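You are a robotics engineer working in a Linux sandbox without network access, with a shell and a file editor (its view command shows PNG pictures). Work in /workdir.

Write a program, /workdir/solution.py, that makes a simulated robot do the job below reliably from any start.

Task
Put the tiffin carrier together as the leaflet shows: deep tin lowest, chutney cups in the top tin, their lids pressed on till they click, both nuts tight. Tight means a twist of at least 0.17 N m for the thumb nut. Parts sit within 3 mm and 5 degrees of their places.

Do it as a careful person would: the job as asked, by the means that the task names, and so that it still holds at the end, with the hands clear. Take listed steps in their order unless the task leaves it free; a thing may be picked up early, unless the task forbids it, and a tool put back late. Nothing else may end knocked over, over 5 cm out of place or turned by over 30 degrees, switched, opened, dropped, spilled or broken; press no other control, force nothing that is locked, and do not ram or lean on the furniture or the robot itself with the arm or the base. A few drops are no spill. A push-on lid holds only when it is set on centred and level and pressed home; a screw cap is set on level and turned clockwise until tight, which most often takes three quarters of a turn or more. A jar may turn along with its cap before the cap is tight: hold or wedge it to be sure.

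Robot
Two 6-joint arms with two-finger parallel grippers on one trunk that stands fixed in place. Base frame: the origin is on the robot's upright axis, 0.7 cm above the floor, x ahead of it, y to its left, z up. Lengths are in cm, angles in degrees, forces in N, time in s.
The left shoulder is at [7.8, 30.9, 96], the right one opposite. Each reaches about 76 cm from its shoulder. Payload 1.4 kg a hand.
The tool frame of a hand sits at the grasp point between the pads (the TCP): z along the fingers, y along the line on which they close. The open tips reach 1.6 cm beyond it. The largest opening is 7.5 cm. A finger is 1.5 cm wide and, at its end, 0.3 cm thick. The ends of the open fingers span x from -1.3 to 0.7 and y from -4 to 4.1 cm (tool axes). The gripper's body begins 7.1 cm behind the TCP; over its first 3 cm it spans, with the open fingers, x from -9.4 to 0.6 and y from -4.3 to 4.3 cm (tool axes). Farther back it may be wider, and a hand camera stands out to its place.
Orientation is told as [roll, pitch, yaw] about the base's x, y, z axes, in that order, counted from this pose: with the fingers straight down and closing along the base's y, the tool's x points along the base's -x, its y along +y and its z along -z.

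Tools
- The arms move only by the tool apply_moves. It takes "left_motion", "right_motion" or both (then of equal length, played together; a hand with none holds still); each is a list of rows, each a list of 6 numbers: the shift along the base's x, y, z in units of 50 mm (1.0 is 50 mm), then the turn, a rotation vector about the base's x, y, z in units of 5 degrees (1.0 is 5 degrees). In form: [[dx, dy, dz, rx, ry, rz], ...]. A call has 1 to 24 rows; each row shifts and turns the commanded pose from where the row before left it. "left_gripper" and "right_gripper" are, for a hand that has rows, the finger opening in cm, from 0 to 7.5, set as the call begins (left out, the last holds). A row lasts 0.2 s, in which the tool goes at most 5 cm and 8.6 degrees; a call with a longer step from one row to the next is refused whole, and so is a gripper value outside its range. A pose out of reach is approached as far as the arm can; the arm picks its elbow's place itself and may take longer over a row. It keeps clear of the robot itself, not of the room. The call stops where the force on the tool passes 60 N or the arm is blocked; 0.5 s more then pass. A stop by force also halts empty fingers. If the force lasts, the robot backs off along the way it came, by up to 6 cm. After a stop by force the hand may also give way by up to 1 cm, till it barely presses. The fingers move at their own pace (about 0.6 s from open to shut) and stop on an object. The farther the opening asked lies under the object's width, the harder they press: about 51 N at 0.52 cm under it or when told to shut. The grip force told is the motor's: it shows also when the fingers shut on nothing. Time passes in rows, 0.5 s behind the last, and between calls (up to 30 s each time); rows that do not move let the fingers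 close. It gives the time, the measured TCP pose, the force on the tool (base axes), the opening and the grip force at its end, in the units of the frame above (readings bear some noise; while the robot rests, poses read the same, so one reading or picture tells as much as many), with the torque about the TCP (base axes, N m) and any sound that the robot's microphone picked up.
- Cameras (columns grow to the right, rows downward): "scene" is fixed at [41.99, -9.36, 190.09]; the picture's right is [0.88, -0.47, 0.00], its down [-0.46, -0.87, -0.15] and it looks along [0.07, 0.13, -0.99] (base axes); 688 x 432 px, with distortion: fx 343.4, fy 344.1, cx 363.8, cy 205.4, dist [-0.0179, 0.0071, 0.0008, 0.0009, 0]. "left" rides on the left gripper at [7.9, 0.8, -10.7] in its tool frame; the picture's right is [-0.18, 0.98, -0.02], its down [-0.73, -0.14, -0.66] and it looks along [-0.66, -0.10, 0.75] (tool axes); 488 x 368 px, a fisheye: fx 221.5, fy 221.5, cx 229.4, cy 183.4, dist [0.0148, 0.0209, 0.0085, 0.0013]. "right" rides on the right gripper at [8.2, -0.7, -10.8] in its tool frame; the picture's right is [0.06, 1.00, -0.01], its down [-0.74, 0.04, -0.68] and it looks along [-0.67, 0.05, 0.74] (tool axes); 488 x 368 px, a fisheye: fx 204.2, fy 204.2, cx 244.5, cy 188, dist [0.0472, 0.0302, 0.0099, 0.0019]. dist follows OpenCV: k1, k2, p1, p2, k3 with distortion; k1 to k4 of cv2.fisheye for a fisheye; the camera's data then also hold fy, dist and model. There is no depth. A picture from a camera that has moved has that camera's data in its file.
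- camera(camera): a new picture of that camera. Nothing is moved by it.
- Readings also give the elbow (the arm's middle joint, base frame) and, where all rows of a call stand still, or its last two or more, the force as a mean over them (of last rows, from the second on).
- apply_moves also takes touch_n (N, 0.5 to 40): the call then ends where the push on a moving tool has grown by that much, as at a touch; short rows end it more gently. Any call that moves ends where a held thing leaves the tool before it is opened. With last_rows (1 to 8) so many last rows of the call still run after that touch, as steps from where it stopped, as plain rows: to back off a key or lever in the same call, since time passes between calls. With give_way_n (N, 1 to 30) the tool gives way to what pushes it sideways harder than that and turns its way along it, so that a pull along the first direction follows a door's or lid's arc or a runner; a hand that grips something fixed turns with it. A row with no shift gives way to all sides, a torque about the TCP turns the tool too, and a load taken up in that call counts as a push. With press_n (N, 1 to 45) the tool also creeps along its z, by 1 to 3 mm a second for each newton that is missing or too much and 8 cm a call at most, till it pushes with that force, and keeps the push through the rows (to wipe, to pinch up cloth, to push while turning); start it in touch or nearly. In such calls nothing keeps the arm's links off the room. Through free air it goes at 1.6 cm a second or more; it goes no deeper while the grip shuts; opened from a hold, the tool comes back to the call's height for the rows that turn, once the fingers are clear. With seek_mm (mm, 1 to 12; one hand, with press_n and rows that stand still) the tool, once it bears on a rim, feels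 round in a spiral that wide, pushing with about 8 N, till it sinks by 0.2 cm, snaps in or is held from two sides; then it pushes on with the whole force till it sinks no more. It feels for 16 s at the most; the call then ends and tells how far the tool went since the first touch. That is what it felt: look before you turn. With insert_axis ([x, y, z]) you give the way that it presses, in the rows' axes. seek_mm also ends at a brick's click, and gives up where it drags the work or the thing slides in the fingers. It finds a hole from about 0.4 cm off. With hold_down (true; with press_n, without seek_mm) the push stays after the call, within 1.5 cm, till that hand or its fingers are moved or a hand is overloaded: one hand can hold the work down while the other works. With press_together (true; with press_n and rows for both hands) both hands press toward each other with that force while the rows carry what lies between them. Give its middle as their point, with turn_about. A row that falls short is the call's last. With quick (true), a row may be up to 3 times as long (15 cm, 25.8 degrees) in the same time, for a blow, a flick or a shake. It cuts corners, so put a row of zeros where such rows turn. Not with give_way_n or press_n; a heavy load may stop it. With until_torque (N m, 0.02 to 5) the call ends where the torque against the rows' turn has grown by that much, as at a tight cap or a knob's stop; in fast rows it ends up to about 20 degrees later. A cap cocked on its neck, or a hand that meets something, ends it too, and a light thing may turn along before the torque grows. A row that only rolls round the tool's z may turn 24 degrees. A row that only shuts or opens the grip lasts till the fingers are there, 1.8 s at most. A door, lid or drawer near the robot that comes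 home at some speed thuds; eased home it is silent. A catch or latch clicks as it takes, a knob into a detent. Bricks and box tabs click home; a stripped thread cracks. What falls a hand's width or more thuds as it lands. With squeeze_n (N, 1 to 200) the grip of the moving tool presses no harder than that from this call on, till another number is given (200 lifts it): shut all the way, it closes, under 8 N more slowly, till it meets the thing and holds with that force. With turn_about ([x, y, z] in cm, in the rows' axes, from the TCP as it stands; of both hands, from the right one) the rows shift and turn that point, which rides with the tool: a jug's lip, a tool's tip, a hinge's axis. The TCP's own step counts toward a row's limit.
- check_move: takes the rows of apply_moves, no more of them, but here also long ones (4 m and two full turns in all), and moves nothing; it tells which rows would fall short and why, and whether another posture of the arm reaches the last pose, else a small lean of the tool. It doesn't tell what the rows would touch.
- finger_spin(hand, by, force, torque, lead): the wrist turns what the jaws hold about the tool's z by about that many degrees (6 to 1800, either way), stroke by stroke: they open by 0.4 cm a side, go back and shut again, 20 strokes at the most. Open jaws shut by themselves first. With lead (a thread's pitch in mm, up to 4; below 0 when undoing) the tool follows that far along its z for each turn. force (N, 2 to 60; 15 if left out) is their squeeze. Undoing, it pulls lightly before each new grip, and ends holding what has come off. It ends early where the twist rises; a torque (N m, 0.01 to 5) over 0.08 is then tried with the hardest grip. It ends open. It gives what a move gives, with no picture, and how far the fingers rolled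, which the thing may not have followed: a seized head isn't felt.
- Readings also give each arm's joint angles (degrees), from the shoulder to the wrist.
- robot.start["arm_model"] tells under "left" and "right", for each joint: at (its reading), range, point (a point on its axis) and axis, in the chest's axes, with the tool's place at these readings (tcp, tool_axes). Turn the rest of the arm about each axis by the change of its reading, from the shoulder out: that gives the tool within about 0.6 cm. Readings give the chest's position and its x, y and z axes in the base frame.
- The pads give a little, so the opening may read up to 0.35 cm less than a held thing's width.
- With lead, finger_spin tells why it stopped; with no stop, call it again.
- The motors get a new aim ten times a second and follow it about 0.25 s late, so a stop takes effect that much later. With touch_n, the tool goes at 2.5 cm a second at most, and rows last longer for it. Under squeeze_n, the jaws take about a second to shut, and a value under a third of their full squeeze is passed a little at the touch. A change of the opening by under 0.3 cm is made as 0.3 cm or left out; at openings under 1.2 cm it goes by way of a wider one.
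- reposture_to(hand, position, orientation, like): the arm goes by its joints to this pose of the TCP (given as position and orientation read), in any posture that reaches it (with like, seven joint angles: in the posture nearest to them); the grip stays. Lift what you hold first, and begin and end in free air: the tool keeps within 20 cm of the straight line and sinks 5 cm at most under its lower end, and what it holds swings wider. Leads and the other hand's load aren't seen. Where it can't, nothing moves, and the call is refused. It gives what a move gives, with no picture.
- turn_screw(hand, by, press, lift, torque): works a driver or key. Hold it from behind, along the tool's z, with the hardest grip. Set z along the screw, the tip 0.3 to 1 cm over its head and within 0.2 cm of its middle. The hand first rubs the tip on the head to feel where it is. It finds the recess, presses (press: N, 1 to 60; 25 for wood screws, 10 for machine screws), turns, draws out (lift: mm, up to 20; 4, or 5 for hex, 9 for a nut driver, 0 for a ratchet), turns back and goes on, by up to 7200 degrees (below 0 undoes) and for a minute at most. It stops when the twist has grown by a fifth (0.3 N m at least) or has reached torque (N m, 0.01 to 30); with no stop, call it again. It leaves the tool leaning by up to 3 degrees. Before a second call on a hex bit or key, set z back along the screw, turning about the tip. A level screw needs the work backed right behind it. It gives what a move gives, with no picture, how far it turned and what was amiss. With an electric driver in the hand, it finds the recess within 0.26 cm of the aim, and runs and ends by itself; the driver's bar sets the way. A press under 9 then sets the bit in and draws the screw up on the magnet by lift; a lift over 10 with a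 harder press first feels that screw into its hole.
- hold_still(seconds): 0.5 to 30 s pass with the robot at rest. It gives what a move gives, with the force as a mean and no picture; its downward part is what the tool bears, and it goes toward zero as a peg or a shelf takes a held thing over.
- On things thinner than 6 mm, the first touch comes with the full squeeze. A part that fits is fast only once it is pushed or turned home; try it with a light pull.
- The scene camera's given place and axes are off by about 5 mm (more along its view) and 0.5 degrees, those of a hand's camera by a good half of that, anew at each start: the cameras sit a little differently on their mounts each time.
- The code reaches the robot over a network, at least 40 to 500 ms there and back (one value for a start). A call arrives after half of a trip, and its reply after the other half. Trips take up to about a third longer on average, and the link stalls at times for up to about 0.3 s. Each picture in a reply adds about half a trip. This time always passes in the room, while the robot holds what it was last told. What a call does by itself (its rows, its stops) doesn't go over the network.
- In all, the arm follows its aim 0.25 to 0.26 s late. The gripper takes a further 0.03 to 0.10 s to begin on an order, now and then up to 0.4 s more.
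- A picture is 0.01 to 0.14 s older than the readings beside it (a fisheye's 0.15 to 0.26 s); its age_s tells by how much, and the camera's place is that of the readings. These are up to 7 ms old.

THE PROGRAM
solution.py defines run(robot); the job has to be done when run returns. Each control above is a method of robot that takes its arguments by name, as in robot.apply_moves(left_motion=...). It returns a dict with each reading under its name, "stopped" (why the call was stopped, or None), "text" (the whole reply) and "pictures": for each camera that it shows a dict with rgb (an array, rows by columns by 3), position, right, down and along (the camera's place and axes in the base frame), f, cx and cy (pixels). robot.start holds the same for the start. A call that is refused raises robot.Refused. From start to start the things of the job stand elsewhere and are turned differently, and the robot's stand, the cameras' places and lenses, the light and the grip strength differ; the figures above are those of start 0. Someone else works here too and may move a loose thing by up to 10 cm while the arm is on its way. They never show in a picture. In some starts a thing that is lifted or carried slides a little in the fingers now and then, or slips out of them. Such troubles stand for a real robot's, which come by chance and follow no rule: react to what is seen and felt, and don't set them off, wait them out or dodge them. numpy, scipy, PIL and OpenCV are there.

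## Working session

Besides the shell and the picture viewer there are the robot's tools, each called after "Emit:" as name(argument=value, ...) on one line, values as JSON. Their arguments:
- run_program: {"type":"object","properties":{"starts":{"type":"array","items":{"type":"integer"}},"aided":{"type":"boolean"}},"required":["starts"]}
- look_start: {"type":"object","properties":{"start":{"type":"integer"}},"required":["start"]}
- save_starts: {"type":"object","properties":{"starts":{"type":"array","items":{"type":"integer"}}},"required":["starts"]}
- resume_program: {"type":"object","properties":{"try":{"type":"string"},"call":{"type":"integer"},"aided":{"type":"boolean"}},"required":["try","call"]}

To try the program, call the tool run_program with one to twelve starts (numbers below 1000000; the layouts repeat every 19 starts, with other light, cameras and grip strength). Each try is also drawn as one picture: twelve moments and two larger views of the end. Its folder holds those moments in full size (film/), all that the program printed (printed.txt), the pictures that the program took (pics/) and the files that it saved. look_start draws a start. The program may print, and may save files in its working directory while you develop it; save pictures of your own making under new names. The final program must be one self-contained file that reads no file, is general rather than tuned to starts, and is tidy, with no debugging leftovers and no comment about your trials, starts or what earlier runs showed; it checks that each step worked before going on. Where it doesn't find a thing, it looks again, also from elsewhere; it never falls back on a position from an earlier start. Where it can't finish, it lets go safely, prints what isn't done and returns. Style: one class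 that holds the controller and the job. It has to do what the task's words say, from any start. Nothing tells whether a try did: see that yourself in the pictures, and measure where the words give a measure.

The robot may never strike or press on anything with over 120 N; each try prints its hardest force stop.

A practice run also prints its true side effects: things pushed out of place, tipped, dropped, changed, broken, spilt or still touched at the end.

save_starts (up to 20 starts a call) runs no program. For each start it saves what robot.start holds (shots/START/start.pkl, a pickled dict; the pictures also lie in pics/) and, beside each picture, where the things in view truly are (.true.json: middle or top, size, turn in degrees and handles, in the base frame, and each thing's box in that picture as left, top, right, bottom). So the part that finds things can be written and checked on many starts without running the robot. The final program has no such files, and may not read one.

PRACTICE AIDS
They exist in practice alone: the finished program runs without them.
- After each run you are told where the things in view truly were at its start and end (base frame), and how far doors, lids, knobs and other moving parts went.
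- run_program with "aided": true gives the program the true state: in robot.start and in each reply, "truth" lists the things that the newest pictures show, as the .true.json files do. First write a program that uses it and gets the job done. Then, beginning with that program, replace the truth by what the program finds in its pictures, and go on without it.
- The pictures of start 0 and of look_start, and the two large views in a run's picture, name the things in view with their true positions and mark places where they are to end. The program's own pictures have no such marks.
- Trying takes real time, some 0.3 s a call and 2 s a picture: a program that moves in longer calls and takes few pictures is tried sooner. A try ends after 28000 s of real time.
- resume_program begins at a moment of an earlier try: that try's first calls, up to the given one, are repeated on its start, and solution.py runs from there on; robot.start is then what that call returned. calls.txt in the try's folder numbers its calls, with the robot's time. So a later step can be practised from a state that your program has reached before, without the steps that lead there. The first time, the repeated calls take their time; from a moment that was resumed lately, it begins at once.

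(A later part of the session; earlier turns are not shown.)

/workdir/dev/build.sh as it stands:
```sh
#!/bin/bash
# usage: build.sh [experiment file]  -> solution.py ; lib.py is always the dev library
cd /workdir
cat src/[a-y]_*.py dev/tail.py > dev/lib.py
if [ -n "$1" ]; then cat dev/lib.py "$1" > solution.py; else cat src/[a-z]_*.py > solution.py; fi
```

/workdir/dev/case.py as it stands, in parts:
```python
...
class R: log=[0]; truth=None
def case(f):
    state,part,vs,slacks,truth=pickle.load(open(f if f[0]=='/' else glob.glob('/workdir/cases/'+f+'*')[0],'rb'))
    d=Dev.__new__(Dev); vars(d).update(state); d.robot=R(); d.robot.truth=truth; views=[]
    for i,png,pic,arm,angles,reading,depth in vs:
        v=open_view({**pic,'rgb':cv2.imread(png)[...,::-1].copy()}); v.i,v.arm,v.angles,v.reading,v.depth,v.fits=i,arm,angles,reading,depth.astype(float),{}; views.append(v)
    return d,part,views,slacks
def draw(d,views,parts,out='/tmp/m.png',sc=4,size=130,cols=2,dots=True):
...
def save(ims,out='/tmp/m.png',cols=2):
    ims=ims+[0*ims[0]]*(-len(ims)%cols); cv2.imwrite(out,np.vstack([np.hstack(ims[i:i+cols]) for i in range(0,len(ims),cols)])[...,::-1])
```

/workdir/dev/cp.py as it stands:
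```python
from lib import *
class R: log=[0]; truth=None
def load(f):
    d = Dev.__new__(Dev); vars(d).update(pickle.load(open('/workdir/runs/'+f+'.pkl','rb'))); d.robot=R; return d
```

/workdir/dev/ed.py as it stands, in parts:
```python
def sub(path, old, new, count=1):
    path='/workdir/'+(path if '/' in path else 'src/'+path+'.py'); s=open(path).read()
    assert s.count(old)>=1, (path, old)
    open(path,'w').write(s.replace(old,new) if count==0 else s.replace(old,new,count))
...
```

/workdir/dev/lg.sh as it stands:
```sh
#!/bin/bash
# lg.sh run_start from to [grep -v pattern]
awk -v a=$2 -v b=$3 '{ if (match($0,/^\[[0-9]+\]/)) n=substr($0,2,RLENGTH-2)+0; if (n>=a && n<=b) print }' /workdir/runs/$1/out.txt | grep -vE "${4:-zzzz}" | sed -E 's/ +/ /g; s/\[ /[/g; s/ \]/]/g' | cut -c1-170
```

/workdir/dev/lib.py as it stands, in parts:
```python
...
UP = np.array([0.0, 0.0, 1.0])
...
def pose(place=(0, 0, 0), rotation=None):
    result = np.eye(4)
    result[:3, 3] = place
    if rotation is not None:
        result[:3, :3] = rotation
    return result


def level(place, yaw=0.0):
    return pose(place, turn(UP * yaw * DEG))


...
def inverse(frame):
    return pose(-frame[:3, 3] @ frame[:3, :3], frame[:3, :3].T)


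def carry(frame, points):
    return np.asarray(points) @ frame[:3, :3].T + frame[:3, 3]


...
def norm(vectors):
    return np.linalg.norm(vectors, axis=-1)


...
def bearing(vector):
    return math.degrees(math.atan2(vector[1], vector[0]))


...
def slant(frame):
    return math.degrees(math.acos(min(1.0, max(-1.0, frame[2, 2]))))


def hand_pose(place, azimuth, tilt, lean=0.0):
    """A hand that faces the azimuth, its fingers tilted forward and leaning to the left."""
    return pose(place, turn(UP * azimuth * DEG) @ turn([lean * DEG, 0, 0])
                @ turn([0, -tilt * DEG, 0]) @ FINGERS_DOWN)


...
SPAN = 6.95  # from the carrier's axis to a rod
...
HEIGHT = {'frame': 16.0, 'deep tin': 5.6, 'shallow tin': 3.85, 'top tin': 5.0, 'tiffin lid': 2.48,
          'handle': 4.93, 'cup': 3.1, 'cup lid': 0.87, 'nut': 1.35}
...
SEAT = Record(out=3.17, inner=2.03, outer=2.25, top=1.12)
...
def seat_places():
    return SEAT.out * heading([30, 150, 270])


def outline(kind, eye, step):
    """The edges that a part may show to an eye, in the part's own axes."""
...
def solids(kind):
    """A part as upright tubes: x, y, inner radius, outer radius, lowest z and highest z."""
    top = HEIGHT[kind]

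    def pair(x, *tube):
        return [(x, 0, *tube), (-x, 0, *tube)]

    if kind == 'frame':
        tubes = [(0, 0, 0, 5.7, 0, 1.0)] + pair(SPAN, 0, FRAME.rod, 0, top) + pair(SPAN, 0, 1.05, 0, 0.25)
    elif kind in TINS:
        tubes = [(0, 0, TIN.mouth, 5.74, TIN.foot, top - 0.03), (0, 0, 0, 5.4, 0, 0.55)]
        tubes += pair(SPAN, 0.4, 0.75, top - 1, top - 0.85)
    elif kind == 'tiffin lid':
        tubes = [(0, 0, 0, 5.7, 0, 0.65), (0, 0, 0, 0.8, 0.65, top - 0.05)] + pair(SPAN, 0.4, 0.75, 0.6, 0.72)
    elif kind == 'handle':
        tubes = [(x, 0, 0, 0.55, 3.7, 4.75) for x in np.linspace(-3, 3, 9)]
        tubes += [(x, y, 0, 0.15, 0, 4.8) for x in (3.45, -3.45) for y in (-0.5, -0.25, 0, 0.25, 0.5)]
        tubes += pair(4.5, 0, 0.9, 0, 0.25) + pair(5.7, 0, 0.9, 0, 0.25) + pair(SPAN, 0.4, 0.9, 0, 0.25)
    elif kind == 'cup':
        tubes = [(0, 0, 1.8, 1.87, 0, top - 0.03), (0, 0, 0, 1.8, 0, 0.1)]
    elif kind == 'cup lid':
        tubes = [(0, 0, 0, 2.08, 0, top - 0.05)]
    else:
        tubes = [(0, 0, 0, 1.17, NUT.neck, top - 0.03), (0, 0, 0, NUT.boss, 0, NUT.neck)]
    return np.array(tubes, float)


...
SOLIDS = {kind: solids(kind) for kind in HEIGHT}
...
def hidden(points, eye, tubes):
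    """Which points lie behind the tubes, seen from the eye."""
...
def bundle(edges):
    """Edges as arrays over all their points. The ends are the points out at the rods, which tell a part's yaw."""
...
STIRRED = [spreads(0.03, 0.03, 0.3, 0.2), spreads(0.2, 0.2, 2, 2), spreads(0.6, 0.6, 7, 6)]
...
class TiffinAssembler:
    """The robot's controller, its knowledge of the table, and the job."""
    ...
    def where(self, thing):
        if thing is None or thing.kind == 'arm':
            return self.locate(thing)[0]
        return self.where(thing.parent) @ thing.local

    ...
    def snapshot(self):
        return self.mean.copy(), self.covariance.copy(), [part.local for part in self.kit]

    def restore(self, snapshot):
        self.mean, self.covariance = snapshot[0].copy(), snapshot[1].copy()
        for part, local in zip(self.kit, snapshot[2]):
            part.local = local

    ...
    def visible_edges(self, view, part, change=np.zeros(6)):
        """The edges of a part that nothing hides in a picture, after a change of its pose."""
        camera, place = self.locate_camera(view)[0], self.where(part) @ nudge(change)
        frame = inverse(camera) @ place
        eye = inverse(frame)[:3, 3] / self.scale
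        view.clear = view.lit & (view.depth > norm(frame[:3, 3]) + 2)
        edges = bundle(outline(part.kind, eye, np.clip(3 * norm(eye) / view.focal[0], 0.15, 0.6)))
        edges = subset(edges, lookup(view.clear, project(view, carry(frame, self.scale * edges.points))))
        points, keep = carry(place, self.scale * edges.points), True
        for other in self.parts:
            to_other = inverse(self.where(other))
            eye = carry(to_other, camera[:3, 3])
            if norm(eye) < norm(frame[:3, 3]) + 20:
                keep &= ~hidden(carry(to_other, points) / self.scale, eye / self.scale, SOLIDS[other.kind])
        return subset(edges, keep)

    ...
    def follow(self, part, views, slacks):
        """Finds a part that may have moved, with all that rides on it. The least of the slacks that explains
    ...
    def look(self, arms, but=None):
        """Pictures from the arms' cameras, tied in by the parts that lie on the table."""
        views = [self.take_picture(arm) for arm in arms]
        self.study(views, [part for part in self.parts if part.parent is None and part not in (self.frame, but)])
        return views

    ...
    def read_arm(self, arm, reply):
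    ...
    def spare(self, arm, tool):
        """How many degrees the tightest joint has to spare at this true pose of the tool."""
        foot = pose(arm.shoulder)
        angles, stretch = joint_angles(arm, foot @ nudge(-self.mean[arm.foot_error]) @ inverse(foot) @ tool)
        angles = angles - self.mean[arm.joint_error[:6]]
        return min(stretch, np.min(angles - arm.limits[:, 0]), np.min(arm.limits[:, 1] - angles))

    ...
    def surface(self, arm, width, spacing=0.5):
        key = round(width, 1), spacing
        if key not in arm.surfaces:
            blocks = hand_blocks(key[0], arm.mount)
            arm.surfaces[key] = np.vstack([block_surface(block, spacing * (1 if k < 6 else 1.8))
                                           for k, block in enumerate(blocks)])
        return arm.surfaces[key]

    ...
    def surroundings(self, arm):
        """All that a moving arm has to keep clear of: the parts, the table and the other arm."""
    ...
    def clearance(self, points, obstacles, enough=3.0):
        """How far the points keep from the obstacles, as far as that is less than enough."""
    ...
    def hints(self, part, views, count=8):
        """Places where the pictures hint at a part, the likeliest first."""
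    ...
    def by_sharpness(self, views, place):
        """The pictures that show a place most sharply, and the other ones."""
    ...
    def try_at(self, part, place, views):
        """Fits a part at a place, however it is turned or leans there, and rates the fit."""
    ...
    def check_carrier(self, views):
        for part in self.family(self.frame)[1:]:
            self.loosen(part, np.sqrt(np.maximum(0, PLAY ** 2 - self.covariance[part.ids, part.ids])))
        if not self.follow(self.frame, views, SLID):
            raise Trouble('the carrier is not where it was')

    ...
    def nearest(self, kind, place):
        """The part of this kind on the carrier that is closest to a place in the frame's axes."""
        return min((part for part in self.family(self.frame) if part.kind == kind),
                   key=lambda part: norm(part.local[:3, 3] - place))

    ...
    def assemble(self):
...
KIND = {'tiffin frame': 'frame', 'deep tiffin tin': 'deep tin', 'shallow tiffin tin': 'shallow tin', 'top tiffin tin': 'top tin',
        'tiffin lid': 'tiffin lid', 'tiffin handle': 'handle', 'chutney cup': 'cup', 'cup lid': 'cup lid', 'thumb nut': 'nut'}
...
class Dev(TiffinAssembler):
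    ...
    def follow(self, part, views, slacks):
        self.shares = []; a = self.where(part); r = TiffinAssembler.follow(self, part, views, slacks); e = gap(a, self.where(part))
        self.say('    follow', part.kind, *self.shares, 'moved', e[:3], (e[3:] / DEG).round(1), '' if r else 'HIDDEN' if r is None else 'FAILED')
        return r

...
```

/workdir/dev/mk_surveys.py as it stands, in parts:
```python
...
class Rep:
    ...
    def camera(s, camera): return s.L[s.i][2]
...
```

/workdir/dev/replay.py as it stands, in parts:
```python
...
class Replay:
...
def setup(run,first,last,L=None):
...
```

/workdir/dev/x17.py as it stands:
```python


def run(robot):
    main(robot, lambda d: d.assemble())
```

```bash
cd /workdir/dev; cat > ol.py <<'E'
"""open-loop replay: exact replay up to call a, then the present estimator on the recorded looks up to b"""
from replay import *
import lib, numpy as np
from lib import inverse,carry,HEIGHT,norm,KIND
def start(run,a):
    f=f'/tmp/ol_{run}_{a}.pkl'
    if not os.path.exists(f):
        L,d=setup(run,a,a); L.Dev.say=lambda *a:None
        try: d.assemble()
        except Done: pass
        for x in d.arms: x.surfaces={}
        pickle.dump({k:v for k,v in vars(d).items() if k not in('robot','pending')},open(f,'wb'))
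    d=lib.Dev.__new__(lib.Dev); vars(d).update(pickle.load(open(f,'rb'))); d.robot=Replay(run,a,99999); d.save_overlays=False
    return d
def looks(d,b):
    r=d.robot
    while len(r.log)<=b:
        n,kw,rep=r.all[len(r.log)]
        if n!='camera':
            r.log.append(r.all[len(r.log)])
            for x in d.arms: d.read_arm(x,rep)
            continue
        i=len(r.log); arms=[]
        while r.all[i][0]=='camera': arms.append(getattr(d,r.all[i][1]['camera'])); i+=1
        d.rested=True; vs=d.look(arms); r.truth=[t for v in vs for t in r.all[v.i][2]['truth']]; yield vs
def err(d,p):
    c=carry(d.where(p),[0,0,HEIGHT[p.kind]*d.scale/2]); ts=[t for t in d.robot.truth if KIND.get(t['name'])==p.kind]
    return c-min(ts,key=lambda t:norm(c-t['centre']))['centre'] if ts else c*np.nan
E
cat > t56.py <<'E'
from ol import *
lib.Dev.say=lambda *a:None
run,a,b=sys.argv[1],int(sys.argv[2]),int(sys.argv[3]); d=start(run,a); arm=[x for x in d.arms if x.load][0]; lid=arm.load
for vs in looks(d,b):
    d.follow(lid,vs,lib.STIRRED[:2]); d.check_carrier(vs); cup=d.nearest('cup',lid.seat[:3,3]); ef=err(d,d.frame)
    print(vs[-1].i,'lid',err(d,lid)-ef,'cup',err(d,cup)-ef,'tin',err(d,d.kit[1])-ef,'lid-cup',(err(d,lid)-err(d,cup))[:2],*['%.2f/%d'%(f.share,f.weight) for v in vs for f in [v.fits.get(cup.key)] if f])
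E
export OMP_NUM_THREADS=1; python t56.py 030_start74 959 1220 & python t56.py 030_start75 866 970 > /tmp/o2; wait; cat /tmp/o2
```

```text
962 lid [-0.05  0.08 -0.08] cup [-0.14 -0.02  0.03] tin [-0.06  0.04 -0.07] lid-cup [0.08 0.1 ] 0.48/75 0.56/31
993 lid [-0.03  0.03 -0.13] cup [-0.23 -0.03  0.04] tin [-0.02  0.06 -0.08] lid-cup [0.2  0.06] 0.11/12 0.29/48
997 lid [-0.07  0.04 -0.1 ] cup [-0.11 -0.1   0.03] tin [-0.03  0.03 -0.08] lid-cup [0.04 0.14] 0.51/49 0.48/28
1023 lid [ 0.12  0.   -0.19] cup [-0.01 -0.24  0.  ] tin [ 0.08 -0.05 -0.07] lid-cup [0.13 0.25] 0.52/28
1027 lid [ 0.14 -0.08 -0.13] cup [-0.11 -0.22  0.01] tin [ 0.06 -0.05 -0.07] lid-cup [0.26 0.14] 0.46/49 0.51/28
1055 lid [ 0.13  0.   -0.13] cup [-0.01 -0.13  0.01] tin [ 0.04 -0.02 -0.07] lid-cup [0.14 0.13] 0.30/34
1062 lid [ 0.15 -0.06 -0.09] cup [-0.01 -0.15  0.05] tin [ 0.14  0.05 -0.09] lid-cup [0.16 0.09] 0.48/59 0.50/20 0.47/65 0.39/20
1090 lid [ 0.01 -0.07 -0.09] cup [-0.35 -0.38  0.02] tin [-0.    0.02 -0.09] lid-cup [0.36 0.3 ] 0.61/15 0.49/42
1094 lid [ 0.04 -0.1  -0.17] cup [-0.15 -0.28  0.02] tin [-0.01  0.02 -0.09] lid-cup [0.19 0.17] 0.31/48 0.20/18
1118 lid [ 0.01 -0.09 -0.17] cup [-0.25 -0.38  0.01] tin [ 0.1  -0.05 -0.09] lid-cup [0.26 0.29] 0.58/19 0.46/49
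1122 lid [ 0.03 -0.09 -0.12] cup [-0.16 -0.32  0.03] tin [ 0.08 -0.04 -0.09] lid-cup [0.19 0.23] 0.33/36 0.25/16
1150 lid [ 0.05 -0.05 -0.05] cup [-0.17 -0.25  0.02] tin [-0.01  0.03 -0.07] lid-cup [0.21 0.19] 0.83/11 0.59/30
1157 lid [ 0.02 -0.03 -0.13] cup [-0.08 -0.25  0.02] tin [-0.07 -0.02 -0.03] lid-cup [0.11 0.22] 0.31/39 0.13/18 0.32/44 0.13/18
1183 lid [-0.02 -0.06 -0.06] cup [-0.23 -0.41  0.01] tin [-0.07 -0.11 -0.03] lid-cup [0.21 0.34] 0.58/12 0.41/44
1187 lid [ 0.02 -0.06 -0.03] cup [-0.13 -0.4   0.02] tin [-0.08 -0.11 -0.02] lid-cup [0.15 0.35] 0.30/53 0.06/18
1219 lid [ 0.02 -0.11  0.02] cup [-0.05 -0.48  0.01] tin [-0.02 -0.06 -0.03] lid-cup [0.07 0.37] 0.40/32
872 lid [-0.01  0.16  0.05] cup [-0.06  0.    0.04] tin [-0.12 -0.02  0.03] lid-cup [0.06 0.16] 0.31/75
896 lid [ 0.02  0.2  -0.15] cup [-0.26 -0.19  0.04] tin [-0.08 -0.    0.02] lid-cup [0.28 0.39] 0.32/69
900 lid [-0.03  0.18  0.02] cup [-0.12 -0.19  0.05] tin [-0.1   0.03  0.02] lid-cup [0.09 0.37] 0.39/80
931 lid [ 0.07  0.24 -0.05] cup [-0.13  0.    0.05] tin [-0.07  0.04  0.02] lid-cup [0.2  0.24] 0.21/56
935 lid [ 0.04  0.25 -0.04] cup [-0.1  -0.06  0.04] tin [-0.1   0.04  0.03] lid-cup [0.14 0.31] 0.33/85
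966 lid [0.04 0.24 0.  ] cup [-0.07  0.04  0.04] tin [-0.05  0.04  0.03] lid-cup [0.11 0.2 ] 0.29/36
```

```bash
cd /workdir/dev; cat ed.py; cat > e.py <<'E'
from ed import *
sub('b_shapes','''        tubes += pair(SPAN, 0.4, 0.75, top - 1, top - 0.85)
''','''        tubes += pair(SPAN, 0.4, 0.75, top - 1, top - 0.85)
        tubes += [(x, y, SEAT.inner, SEAT.outer - 0.05, 0.55, SEAT.top - 0.03) for x, y, _ in seat_places() if kind == 'top tin']
''')
E
python e.py; bash build.sh dev/x17.py; export OMP_NUM_THREADS=1; python t56.py 030_start74 959 1220 & python t56.py 030_start75 866 970 > /tmp/o2; wait; cat /tmp/o2
```

```text
def sub(path, old, new, count=1):
    path='/workdir/'+(path if '/' in path else 'src/'+path+'.py'); s=open(path).read()
    assert s.count(old)>=1, (path, old)
    open(path,'w').write(s.replace(old,new) if count==0 else s.replace(old,new,count))
def between(path, a, b, new):
    path='/workdir/'+(path if '/' in path else 'src/'+path+'.py'); s=open(path).read(); i=s.index(a); j=s.index(b,i+1) if b else len(s)
    open(path,'w').write(s[:i]+new+s[j:])
962 lid [-0.05  0.08 -0.08] cup [-0.13 -0.02  0.03] tin [-0.06  0.04 -0.07] lid-cup [0.08 0.09] 0.53/68 0.56/31
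993 lid [-0.03  0.03 -0.14] cup [-0.23 -0.03  0.04] tin [-0.02  0.05 -0.07] lid-cup [0.19 0.06] 0.25/12 0.31/45
997 lid [-0.07  0.04 -0.1 ] cup [-0.11 -0.11  0.03] tin [-0.03  0.02 -0.06] lid-cup [0.04 0.15] 0.59/42 0.45/29
1023 lid [ 0.12  0.01 -0.19] cup [-0.01 -0.24 -0.  ] tin [ 0.07 -0.05 -0.06] lid-cup [0.12 0.25] 0.58/24
1027 lid [ 0.14 -0.07 -0.13] cup [-0.12 -0.21  0.01] tin [ 0.06 -0.04 -0.06] lid-cup [0.26 0.14] 0.44/50 0.51/28
1055 lid [ 0.11  0.01 -0.13] cup [-0.   -0.2  -0.01] tin [ 0.03 -0.   -0.07] lid-cup [0.12 0.21] 0.37/35
1062 lid [ 0.15 -0.07 -0.1 ] cup [-0.01 -0.17  0.04] tin [ 0.14  0.05 -0.09] lid-cup [0.16 0.1 ] 0.49/63 0.39/20 0.47/66 0.46/20
1090 lid [ 0.01 -0.07 -0.11] cup [-0.36 -0.39  0.02] tin [-0.    0.02 -0.09] lid-cup [0.37 0.32] 0.64/16 0.47/45
1094 lid [ 0.03 -0.1  -0.18] cup [-0.16 -0.28  0.02] tin [-0.01  0.02 -0.09] lid-cup [0.2  0.18] 0.34/43 0.31/17
1118 lid [ 0.01 -0.08 -0.17] cup [-0.25 -0.38  0.02] tin [ 0.1  -0.04 -0.1 ] lid-cup [0.26 0.3 ] 0.52/19 0.45/49
1122 lid [ 0.03 -0.09 -0.11] cup [-0.16 -0.32  0.04] tin [ 0.08 -0.03 -0.08] lid-cup [0.19 0.23] 0.32/41 0.24/17
1150 lid [ 0.05 -0.05 -0.04] cup [-0.16 -0.25  0.02] tin [-0.01  0.04 -0.06] lid-cup [0.22 0.2 ] 0.84/11 0.60/29
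1157 lid [ 0.03 -0.02 -0.13] cup [-0.08 -0.25  0.04] tin [-0.08 -0.02 -0.04] lid-cup [0.11 0.23] 0.32/43 0.12/19 0.39/55 0.13/18
1183 lid [-0.01 -0.04 -0.05] cup [-0.24 -0.37  0.02] tin [-0.07 -0.1  -0.03] lid-cup [0.24 0.33] 0.55/13 0.41/45
1187 lid [ 0.05 -0.06 -0.11] cup [-0.15 -0.37  0.02] tin [-0.07 -0.1  -0.02] lid-cup [0.19 0.32] 0.33/47 0.06/18
1219 lid [ 0.04 -0.1  -0.06] cup [-0.1  -0.44  0.01] tin [-0.02 -0.05 -0.03] lid-cup [0.14 0.33] 0.51/27
872 lid [-0.01  0.16  0.05] cup [-0.08 -0.04  0.02] tin [-0.12 -0.02  0.03] lid-cup [0.07 0.2 ] 0.33/68
896 lid [-0.02  0.16 -0.12] cup [-0.28 -0.23  0.02] tin [-0.08 -0.    0.02] lid-cup [0.26 0.4 ] 0.06/57
900 lid [-0.03  0.19  0.03] cup [-0.13 -0.21  0.05] tin [-0.11  0.03  0.02] lid-cup [0.1 0.4] 0.41/77
931 lid [ 0.08  0.25 -0.05] cup [-0.14 -0.02  0.04] tin [-0.07  0.04  0.02] lid-cup [0.22 0.27] 0.27/44
935 lid [ 0.05  0.25 -0.04] cup [-0.1  -0.07  0.04] tin [-0.1   0.04  0.03] lid-cup [0.15 0.32] 0.36/79
966 lid [0.04 0.24 0.  ] cup [-0.07  0.03  0.04] tin [-0.05  0.04  0.04] lid-cup [0.12 0.22] 0.24/31
```

```bash
cd /workdir/dev; cat > t57.py <<'E'
from ol import *
import case
lib.Dev.say=lambda *a:None
run,a,b=sys.argv[1],int(sys.argv[2]),int(sys.argv[3]); d=start(run,a); arm=[x for x in d.arms if x.load][0]; lid=arm.load; ims=[]
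for vs in looks(d,b):
    d.follow(lid,vs,lib.STIRRED[:2]); d.check_carrier(vs); cup=d.nearest('cup',lid.seat[:3,3]); ef=err(d,d.frame); F=d.where(d.frame)[:3,:3]
    o=F@(cup.local[:3,3]-cup.seat[:3,3])
    print(vs[-1].i,'est off',o,'true off',o-(err(d,cup)-ef),'slant %.1f'%lib.slant(cup.local),'sd',np.sqrt(np.diag(d.covariance)[cup.ids][:3]))
    if str(vs[-1].i) in sys.argv[4:]: ims+=case.draw(d,vs[:2],[cup],None,4,90)
case.save(ims,cols=4)
E
export OMP_NUM_THREADS=1; python t57.py 030_start74 959 1125 962 1023 1090 1094
```

```text
962 est off [ 0.12 -0.1  -0.04] true off [ 0.25 -0.08 -0.07] slant 0.3 sd [0.04 0.03 0.03]
993 est off [ 0.12 -0.1  -0.03] true off [ 0.34 -0.07 -0.07] slant 0.3 sd [0.06 0.06 0.04]
997 est off [ 0.11 -0.17 -0.04] true off [ 0.23 -0.06 -0.07] slant 0.3 sd [0.04 0.03 0.03]
1023 est off [ 0.02 -0.21 -0.07] true off [ 0.03  0.04 -0.07] slant 0.3 sd [0.05 0.04 0.04]
1027 est off [ 0.01 -0.18 -0.06] true off [ 0.13  0.04 -0.07] slant 0.2 sd [0.04 0.04 0.03]
1055 est off [ 0.02 -0.26 -0.08] true off [ 0.02 -0.06 -0.07] slant 0.2 sd [0.05 0.04 0.04]
1062 est off [ 0.01 -0.34 -0.03] true off [ 0.03 -0.17 -0.07] slant 0.2 sd [0.04 0.03 0.03]
1090 est off [-0.04 -0.35 -0.06] true off [ 0.32  0.04 -0.07] slant 0.3 sd [0.05 0.04 0.04]
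1094 est off [-0.04 -0.35 -0.06] true off [ 0.12 -0.06 -0.07] slant 0.3 sd [0.06 0.06 0.04]
1118 est off [ 0.07 -0.34 -0.06] true off [ 0.32  0.04 -0.07] slant 0.2 sd [0.05 0.04 0.03]
1122 est off [ 0.05 -0.28 -0.04] true off [ 0.22  0.04 -0.07] slant 0.2 sd [0.05 0.04 0.04]
```

View /tmp/m.png

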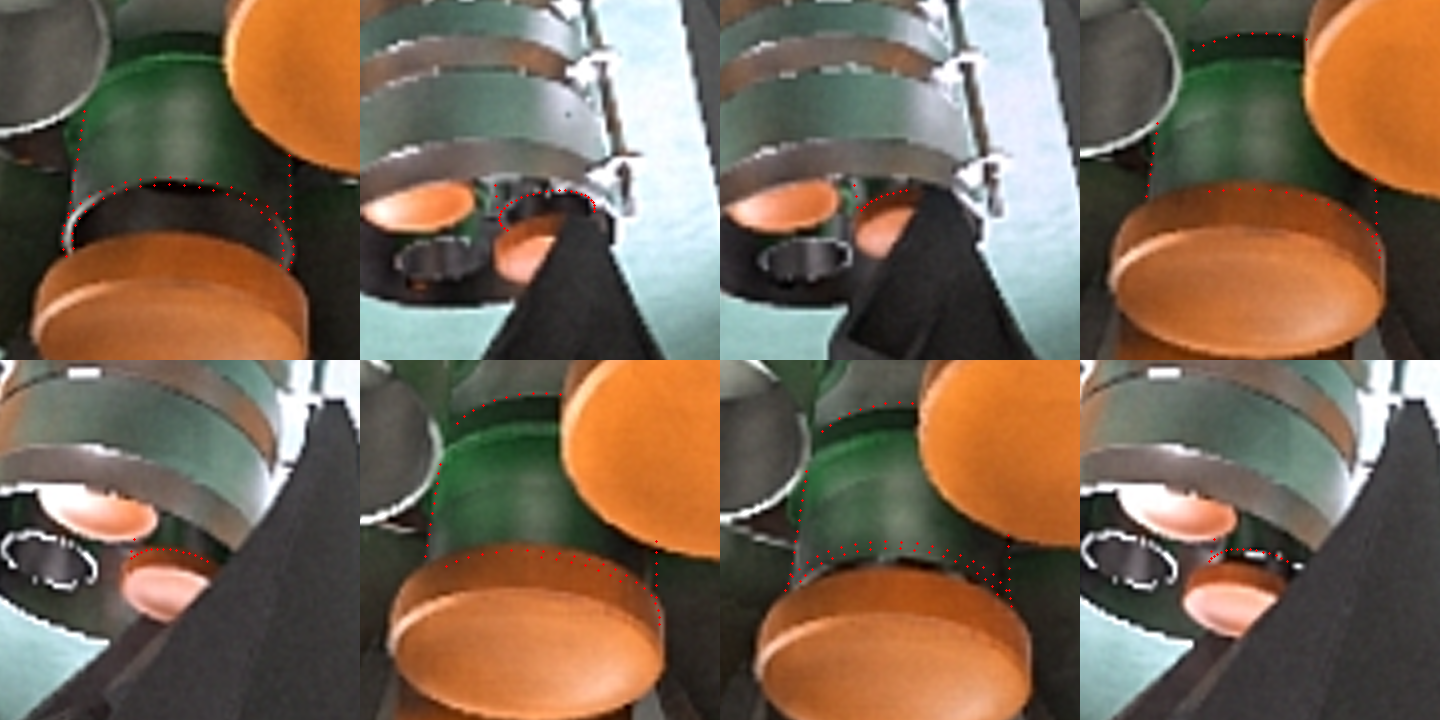

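```bash
cd /workdir/dev; cat > e.py <<'E'
from ed import *
sub('b_shapes','''        tubes += [(x, y, SEAT.inner, SEAT.outer - 0.05, 0.55, SEAT.top - 0.03) for x, y, _ in seat_places() if kind == 'top tin']
''','')
sub('d_estimate','''        points, keep = carry(place, self.scale * edges.points), True
        for other in self.parts:
            to_other = inverse(self.where(other))
            eye = carry(to_other, camera[:3, 3])
            if norm(eye) < norm(frame[:3, 3]) + 20:
                keep &= ~hidden(carry(to_other, points) / self.scale, eye / self.scale, SOLIDS[other.kind])
''','''        # The edges of a cup's ring and of its lid are easily taken for its own.
        ringed = part.kind == 'cup' and part.parent is self.frame
        points, keep = carry(place, self.scale * edges.points), edges.points[:, 2] >= 0.6 * ringed
        for other in self.parts:
            to_other = inverse(self.where(other))
            eye = carry(to_other, camera[:3, 3])
            if norm(eye) < norm(frame[:3, 3]) + 20:
                tubes = SOLIDS[other.kind] + (ringed and other.kind == 'cup lid') * np.array([0, 0, 0, 0.4, -0.3, 0])
                keep &= ~hidden(carry(to_other, points) / self.scale, eye / self.scale, tubes)
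''')
E
python e.py; bash build.sh dev/x17.py; export OMP_NUM_THREADS=1; python t56.py 030_start74 959 1220 & python t56.py 030_start75 866 970 > /tmp/o2; wait; cat /tmp/o2; python - <<'E'
from lib import *
for k in HEIGHT: print(k, bundle(outline(k,np.array([10,3,12.]),.2)).points[:,2].min())
E
```

```text
962 lid [-0.05  0.08 -0.09] cup [-0.13 -0.03  0.04] tin [-0.06  0.04 -0.08] lid-cup [0.08 0.11] 0.50/44 0.68/25
993 lid [-0.03  0.03 -0.13] cup [-0.23 -0.04  0.05] tin [-0.02  0.06 -0.08] lid-cup [0.2  0.07]
997 lid [-0.05  0.03 -0.09] cup [-0.13 -0.05  0.05] tin [-0.02  0.02 -0.08] lid-cup [0.08 0.08] 0.48/18
1023 lid [ 0.11 -0.   -0.2 ] cup [ 0.08 -0.16  0.05] tin [ 0.07 -0.05 -0.07] lid-cup [0.03 0.16]
1027 lid [ 0.14 -0.08 -0.12] cup [-0.03 -0.17  0.05] tin [ 0.05 -0.04 -0.06] lid-cup [0.17 0.09] 0.68/19
1055 lid [ 0.11  0.   -0.13] cup [ 0.08 -0.07  0.06] tin [ 0.04 -0.01 -0.08] lid-cup [0.04 0.08]
1062 lid [ 0.15 -0.08 -0.09] cup [0.07 0.03 0.05] tin [ 0.14  0.04 -0.09] lid-cup [ 0.08 -0.1 ]
1090 lid [ 0.   -0.08 -0.1 ] cup [-0.22 -0.18  0.05] tin [-0.    0.01 -0.09] lid-cup [0.23 0.1 ]
1094 lid [ 0.04 -0.11 -0.17] cup [-0.02 -0.08  0.05] tin [-0.01  0.01 -0.09] lid-cup [ 0.05 -0.02]
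1118 lid [ 0.04 -0.09 -0.16] cup [-0.22 -0.18  0.05] tin [ 0.12 -0.05 -0.09] lid-cup [0.26 0.09]
1122 lid [ 0.05 -0.08 -0.11] cup [-0.12 -0.18  0.05] tin [ 0.1  -0.03 -0.08] lid-cup [0.17 0.1 ]
1150 lid [ 0.06 -0.05 -0.05] cup [-0.11 -0.09  0.05] tin [ 0.    0.03 -0.07] lid-cup [0.18 0.03]
1157 lid [ 0.06 -0.03 -0.13] cup [-0.02 -0.08  0.05] tin [-0.06 -0.02 -0.04] lid-cup [0.07 0.06]
1183 lid [ 0.01 -0.06 -0.05] cup [-0.21 -0.19  0.05] tin [-0.05 -0.11 -0.04] lid-cup [0.22 0.13]
1187 lid [ 0.03 -0.   -0.02] cup [-0.11 -0.19  0.06] tin [-0.07 -0.11 -0.02] lid-cup [0.14 0.19]
1219 lid [ 0.03 -0.11 -0.04] cup [-0.01 -0.29  0.06] tin [-0.02 -0.06 -0.04] lid-cup [0.03 0.19]
872 lid [-0.01  0.15  0.04] cup [-0.06  0.    0.04] tin [-0.13 -0.03  0.03] lid-cup [0.05 0.15] 0.27/41
896 lid [-0.02  0.16 -0.12] cup [-0.27 -0.19  0.04] tin [-0.09 -0.    0.02] lid-cup [0.24 0.36]
900 lid [-0.02  0.2   0.04] cup [-0.12 -0.2   0.05] tin [-0.1   0.03  0.03] lid-cup [0.1 0.4] 0.44/58
931 lid [ 0.07  0.25 -0.04] cup [-0.13 -0.01  0.04] tin [-0.07  0.04  0.03] lid-cup [0.21 0.26]
935 lid [ 0.04  0.25 -0.03] cup [-0.1  -0.06  0.03] tin [-0.1   0.04  0.03] lid-cup [0.14 0.31] 0.40/60
966 lid [0.04 0.25 0.01] cup [-0.07  0.04  0.04] tin [-0.05  0.04  0.04] lid-cup [0.12 0.21]
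frame 0.0
deep tin 0.5
shallow tin 0.5
top tin 0.5
tiffin lid 0.72
handle 0.32
cup 0.0
cup lid 0.0
nut 0.0
```

```bash
cd /workdir/dev; ./lg.sh 030_start73 1515 1760 'frame true|follow (cup|top|deep|shal|tiff|hand)' | cut -c1-150 | head -60
```

```text
[1516] !! None heard: thud
[1521] follow frame 0.46/1935 0.21/1906 0.28/1887 moved [0.02 0.01 0.] [-0. 0. 0.1] 
[1521] follow nut 0.23/79 0.27/79 0.21/78 0.19/92 moved [0. 0. 0.] [0. 0. 0.] 
[1521] seat error nut [0.42 -0.2] z/s 15.49
[1521] nut true [41.9, 19.0, 89.2] -22.0 0 err [2.78 -13.42 -0.04] yaw 65.4 tilt 0.6
[1521] frame true [43.7, 12.3, 81.1] -75.0 0 err [-0.55 0.38 -0.08] yaw -1.0 tilt 0.0
[1521] seat error nut [0.42 -0.2] z/s 15.49
[1521] nut true [41.9, 19.0, 89.2] -22.0 0 err [2.78 -13.42 -0.04] yaw 65.4 tilt 0.6
[1521] frame true [43.7, 12.3, 81.1] -75.0 0 err [-0.55 0.38 -0.08] yaw -1.0 tilt 0.0
Setback: the nut does not sit right
[1558] follow frame 0.45/4305 0.46/4305 0.46/4322 moved [0.06 0.06 0.] [-0. 0. 0.4] 
[1561] follow frame 0.35/214 0.37/216 0.37/216 moved [-0.01 0. 0.] [-0. 0. -0.1] 
[1561] follow nut 0.14/40 0.17/48 0.38/42 0.29/51 moved [2.2 0.84 -1.11] [0.7 7.7 2.1] 
[1561] seat error nut [2.4 -1.71] z/s 13.98
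[1561] nut true [41.9, 19.0, 89.2] -22.0 0 err [5.35 -12.03 -1.55] yaw 68.0 tilt 7.9
[1561] frame true [43.7, 12.3, 81.1] -75.0 0 err [-0.48 0.43 -0.08] yaw -0.6 tilt 0.1
Setback: the nut is not to be seen on the carrier
[1596] follow frame 0.47/4604 0.48/4625 0.47/4598 moved [0.01 0.01 0.] [-0. 0. 0.1] 
[1596] discover nut [33.89 55.53 74.05]
[1596] plan nut 13 left cost 2.3 tilt 30 0.2s
[1600] follow nut 0.14/60 0.15/61 0.17/66 0.54/66 moved [0. 0.22 -0.09] [-26.2 5.7 1.6] 
[1600] plan nut 13 left cost 3.9 tilt 54 0.1s
[1603] follow nut 0.50/66 0.52/62 0.53/62 0.50/66 moved [-0.06 -0. 0.15] [-0.4 -0. -0.] 
[1610] lower 0.15 of 0.00 in 7 calls miss [0.07 -0.] lag [-0.43 -0.18 -0.23]
[1612] follow nut 0.48/77 0.33/43 0.55/76 0.54/77 moved [-0.06 -0.03 0.27] [-1.1 -0.1 -0.1] 
[1617] lower 0.00 of 0.00 in 5 calls miss [-0.02 -0.01] lag [-0.48 -0.17 -0.19]
[1627] lower -0.43 of 0.00 in 10 calls miss [0.03 0.07] lag [-0.37 0.13 1.12]
[1628] shut 0.0 14.0
Setback: the fingers missed the nut
[1667] follow frame 0.47/4566 0.47/4562 0.47/4565 moved [0.01 0. 0.] [0. 0. 0.1] 
[1667] follow nut 0.14/39 0.11/43 moved [0. 0. 0.] [0. 0. 0.] FAILED
[1667] discover nut [34.52 55.09 74.25]
[1667] plan nut 13 left cost 2.4 tilt 30 0.1s
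[1671] follow nut 0.07/44 0.17/45 0.15/66 0.52/66 moved [0.04 0.53 -0.06] [-24.8 -2.4 2.2] 
[1671] plan nut 13 left cost 4.4 tilt 54 0.1s
[1674] follow nut 0.56/64 0.54/63 moved [0.01 0.02 0.07] [-0.7 -0.1 0.2] 
[1682] lower -0.01 of 0.00 in 8 calls miss [0.04 -0.03] lag [-0.42 -0.2 -0.1]
[1684] follow nut 0.47/76 0.28/42 0.53/76 0.54/76 moved [-0.02 -0.09 0.22] [-0.8 -0.1 -0.] 
[1689] lower -0.02 of 0.00 in 5 calls miss [0.03 -0.] lag [-0.26 -0.18 -0.15]
[1695] lower -0.74 of 0.00 in 6 calls miss [-0.1 0.08] lag [-0.61 -0.04 1.25]
Setback: the fingers do not get down around the nut
[1734] follow frame 0.47/4551 0.47/4557 0.48/4547 moved [0.02 -0.01 -0.] [0. -0. -0.] 
[1734] follow nut 0.18/47 0.18/45 moved [0. 0. 0.] [0. 0. 0.] FAILED
[1734] discover nut [34.52 55.16 74.13]
[1734] plan nut 13 left cost 2.3 tilt 30 0.1s
[1738] follow nut 0.17/46 0.18/47 0.13/62 0.48/52 moved [0.14 0.47 -0.01] [-25.8 -0.2 3.] 
[1738] plan nut 13 left cost 4.2 tilt 54 0.1s
[1741] follow nut 0.53/62 0.54/61 moved [0.02 0.02 0.] [-0.4 -0. -0.3] 
[1749] lower 0.07 of 0.00 in 8 calls miss [0.08 0.1] lag [-0.4 -0.09 -0.16]
[1751] follow nut 0.34/51 0.32/43 0.58/76 0.59/76 moved [0.07 -0.12 -0.01] [-3.3 3. -0.3] 
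```

```bash
cd /workdir/dev; cat > t58.py <<'E'
from replay import *
import numpy as np
run,a,b=sys.argv[1],int(sys.argv[2]),int(sys.argv[3])
L,d=setup(run,a,b+2); L.Dev.say=lambda *a:None
old=L.TiffinAssembler.discover_all
def disc(self,views):
    if len(self.robot.log)-1==b:
        for x in self.arms: x.surfaces={}
        pickle.dump(({k:v for k,v in vars(self).items() if k not in('robot','pending')},views),open(f'/workdir/cases/disc_{run}_{b}.pkl','wb')); raise Done
    return old(self,views)
L.Dev.discover_all=disc
try: d.assemble()
except Done: pass
E
export OMP_NUM_THREADS=1; python t58.py 030_start73 1500 1596; cat > t59.py <<'E'
from case import *
import sys
st,views=pickle.load(open(f'/workdir/cases/disc_{sys.argv[1]}.pkl','rb')); d=Dev.__new__(Dev); vars(d).update(st); d.robot=R()
p=[p for p in d.kit if p not in d.parts][0]; print(p.kind,d.where(p)[:3,3])
places=d.hints(p,views)+[np.array(eval(sys.argv[2]))]; d.parts+=[p]; s=d.snapshot(); ims=[]
for k,pl in enumerate(places):
    d.restore(s); r=d.try_at(p,pl,views); print(pl,'%.2f'%r,d.where(p)[:3,3],'%.0f'%slant(d.where(p)))
    if r>0.3 or k==len(places)-1: ims+=draw(d,d.by_sharpness(views,pl)[0][:2],[p],None,4,60)
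save(ims,cols=4)
E
python t59.py 030_start73_1596 '[41.9,5.7,73.3]'
```

```text
Setback: the nut does not sit right
Setback: the nut is not to be seen on the carrier
nut [47.16  6.96 86.98]
[41.75  5.75 73.4 ] 0.36 [42.07  5.53 72.41] 7
[30.25 54.   73.4 ] 0.17 [30.25 54.   73.4 ] 0
[60.75 57.75 73.4 ] 0.31 [60.78 58.13 74.12] 52
[33.75 55.5  73.4 ] 0.51 [33.89 55.53 74.05] 64
[33.75 52.75 73.4 ] 0.17 [32.6  52.73 73.59] 44
[30.5  50.25 73.4 ] 0.15 [30.5  50.25 73.4 ] 0
[31.25 42.   73.4 ] 0.13 [31.7  42.45 73.63] 40
[63.25 30.75 73.4 ] 0.19 [63.82 30.8  73.15] 53
[41.9  5.7 73.3] 0.34 [42.07  5.5  72.41] 8
```

View /tmp/m.png

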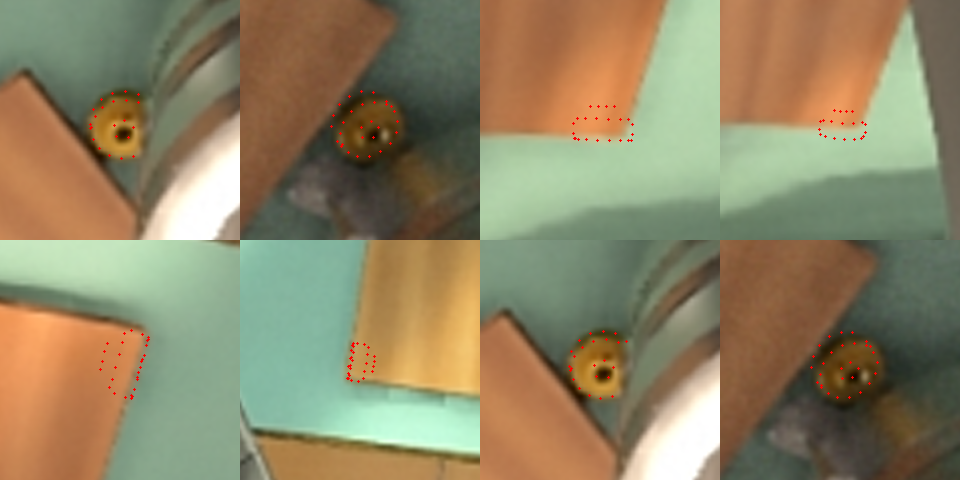

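```bash
cd /workdir/dev; grep -H 'left the tool' ../runs/*/out.txt | grep '!!' | cut -c1-90; python - <<'E'
import pickle,glob,re,json
import numpy as np
for f in sorted(glob.glob('/workdir/runs/*/out.txt')):
    for m in re.finditer(r'\[(\d+)\]  !! stopped in row \d+ \((\w+) hand\): the held',open(f).read()):
        L=pickle.load(open(f.replace('out.txt','log.pkl'),'rb')); i=int(m[1]); h=m[2]
        j=max(k for k in range(i) if L[k][1].get(h+'_gripper')==0)
        print(f[14:26],i,'grip at',j,L[j][2][h+'_position'],L[j][2][h+'_width'],'t+%.1f'%(L[i][2]['time_s']-L[j][2]['time_s']),'lost at',L[i][2][h+'_position'],L[i][2].get('heard'))
mx={}
for f in glob.glob('/workdir/shots/*/pics/*scene.true.json'):
    T=json.load(open(f)); T=T['things'] if isinstance(T,dict) else T
    for t in T: mx[t['name']]=max(mx.get(t['name'],0),t.get('tilt',0))
print(mx)
E
ls ../runs | cut -c1-3 | uniq -c | tr '\n' ' '
```

```text
../runs/028_start7/out.txt:[2269]  !! stopped in row 2 (right hand): the held thing left t
../runs/028_start7/out.txt:[2412]  !! stopped in row 13 (right hand): the held thing left 
../runs/029_start42/out.txt:[226]  !! stopped in row 7 (left hand): the held thing left th
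../runs/029_start47/out.txt:[1948]  !! stopped in row 11 (right hand): the held thing left
../runs/030_start57/out.txt:[412]  !! stopped in row 4 (left hand): the held thing left th
../runs/030_start57/out.txt:[1231]  !! stopped in row 6 (right hand): the held thing left 
028_start7/o 2269 grip at 2265 [51.18, -18.31, 86.72] 1.08 t+4.3 lost at [49.7, -18.75, 86.84] None
028_start7/o 2412 grip at 2392 [49.97, -18.27, 86.49] 0.56 t+21.4 lost at [48.06, -36.25, 93.03] None
029_start42/ 226 grip at 220 [47.92, 38.54, 80.36] 0.18 t+16.8 lost at [38.05, -3.47, 97.19] None
029_start47/ 1948 grip at 1944 [59.6, -42.33, 75.04] 4.29 t+6.8 lost at [60.25, -32.04, 94.53] thud
030_start57/ 412 grip at 408 [66.66, 9.16, 78.54] 0.37 t+6.5 lost at [65.57, 9.62, 88.8] None
030_start57/ 1231 grip at 1230 [54.1, -43.76, 75.59] 2.39 t+2.3 lost at [53.81, -43.68, 77.92] None
{'tiffin frame': 0, 'deep tiffin tin': 0, 'shallow tiffin tin': 7, 'top tiffin tin': 0, 'tiffin lid': 6, 'tiffin handle': 0, 'chutney cup': 20, 'cup lid': 14, 'thumb nut': 48, 'tin board': 0, 'cup board': 0}
      1 010       3 011       1 019       1 020       1 021       1 022       1 023       1 024       1 025       8 026      10 027       3 028       8 029       9 030 
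```

```bash
cd /workdir/dev; cat > t60.py <<'E'
from cp import *
d=load('030_start65/cp_15'); self=d; print(d.left.limits.tolist())
z0=d.where(d.frame)[2,3]
for x,y in ((43,-4),(44,6),(44,13),(50,-3),(50,8),(57,0)):
  for off in (-20,0,20):
    d.frame.local=level([x,y,z0],bearing([x,y])+90+off); frame=d.where(d.frame); o=''
    for arm in d.arms:
        obstacles=self.surroundings(arm)[:-2]; o+=' | '
        for z in (5.65,9.1):
            for tilt in (45,55,65,75,85):
                rod=carry(frame,self.rod(arm,z)); tool=hand_pose(rod,bearing(frame[:3,3]-rod),tilt)@pose([0.15,0,-0.95])
                sp=min(self.spare(arm, tool), self.spare(arm, tool @ pose(-4 * UP))); room=self.clearance(carry(tool,self.surface(arm,2.6)),obstacles,1)
                o+='%3d'%sp if room>0.15 else '  .'
            o+=' ;'
    print(x,y,'%3d'%off,o)
E
OMP_NUM_THREADS=1 python t60.py
```

```text
[[-148.0, 173.0], [-88.0, 118.0], [2.0, 175.0], [-88.0, 88.0], [2.0, 178.0], [-118.0, 118.0]]
43 -4 -20  |   . 14  3  .  . ;  . 10  0-36  . ; |   . 34 27  .  . ;  . 36 28 23  . ;
43 -4   0  |   . 34 24  .  . ;  . 34 24 13  . ; |   . 35 24  .  . ;  . 35 24 14  . ;
43 -4  20  |   . 44 38  .  . ;  . 46 38 27  . ; |   . 10 -1  .  . ;  . 10 -1-19  . ;
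44 6 -20  |   . 13  2  .  . ;  . 13  2-16  . ; |   . 46 37  .  . ;  . 46 37 30  . ;
44 6   0  |   . 34 23  .  . ;  . 34 23 13  . ; |   . 34 24  .  . ;  . 34 24 14  . ;
44 6  20  |   . 30 24  .  . ;  . 32 24 18  . ; |   .-46-109  .  . ;  .-65-120-208  . ;
44 13 -20  |   . 10 -1  .  . ;  . 10 -1-20  . ; |   . 44 36  .  . ;  . 44 36 29  . ;
44 13   0  |   . 33 23  .  . ;  . 33 23 13  . ; |   . 29 24  .  . ;  . 26 24 13  . ;
44 13  20  |   . 23 17  .  . ;  . 25 18 12  . ; |   .-300-374  .  . ;  .-319-384-483  . ;
50 -3 -20  |   .-118-183  .  . ;  .-137-194-284  . ; |   . 45 37  .  . ;  . 45 37 29  . ;
50 -3   0  |   . 34 23  .  . ;  . 34 23 13  . ; |   . 34 24  .  . ;  . 34 24 13  . ;
50 -3  20  |   . 45 36  .  . ;  . 45 36 29  . ; |   .-38-103  .  . ;  .-57-114-202  . ;
50 8 -20  |   . 11  0  .  . ;  .  8 -4-40  . ; |   . 44 36  .  . ;  . 44 36 29  . ;
50 8   0  |   . 34 23  .  . ;  . 34 23 13  . ; |   . 24 24  .  . ;  . 20 24 13  . ;
50 8  20  |   . 44 36  .  . ;  . 45 36 28  . ; |   .-339-413  .  . ;  .-358-423-523  . ;
57 0 -20  |   .-337-411  .  . ;  .-356-421-520  . ; |   . 44 35  .  . ;  . 44 35 28  . ;
57 0   0  |   . 24 23  .  . ;  . 20 23 13  . ; |   . 12 17  .  . ;  .  8 15 13  . ;
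57 0  20  |   . 43 35  .  . ;  . 43 35 28  . ; |   .-410-488  .  . ;  .-429-498-600  . ;
```

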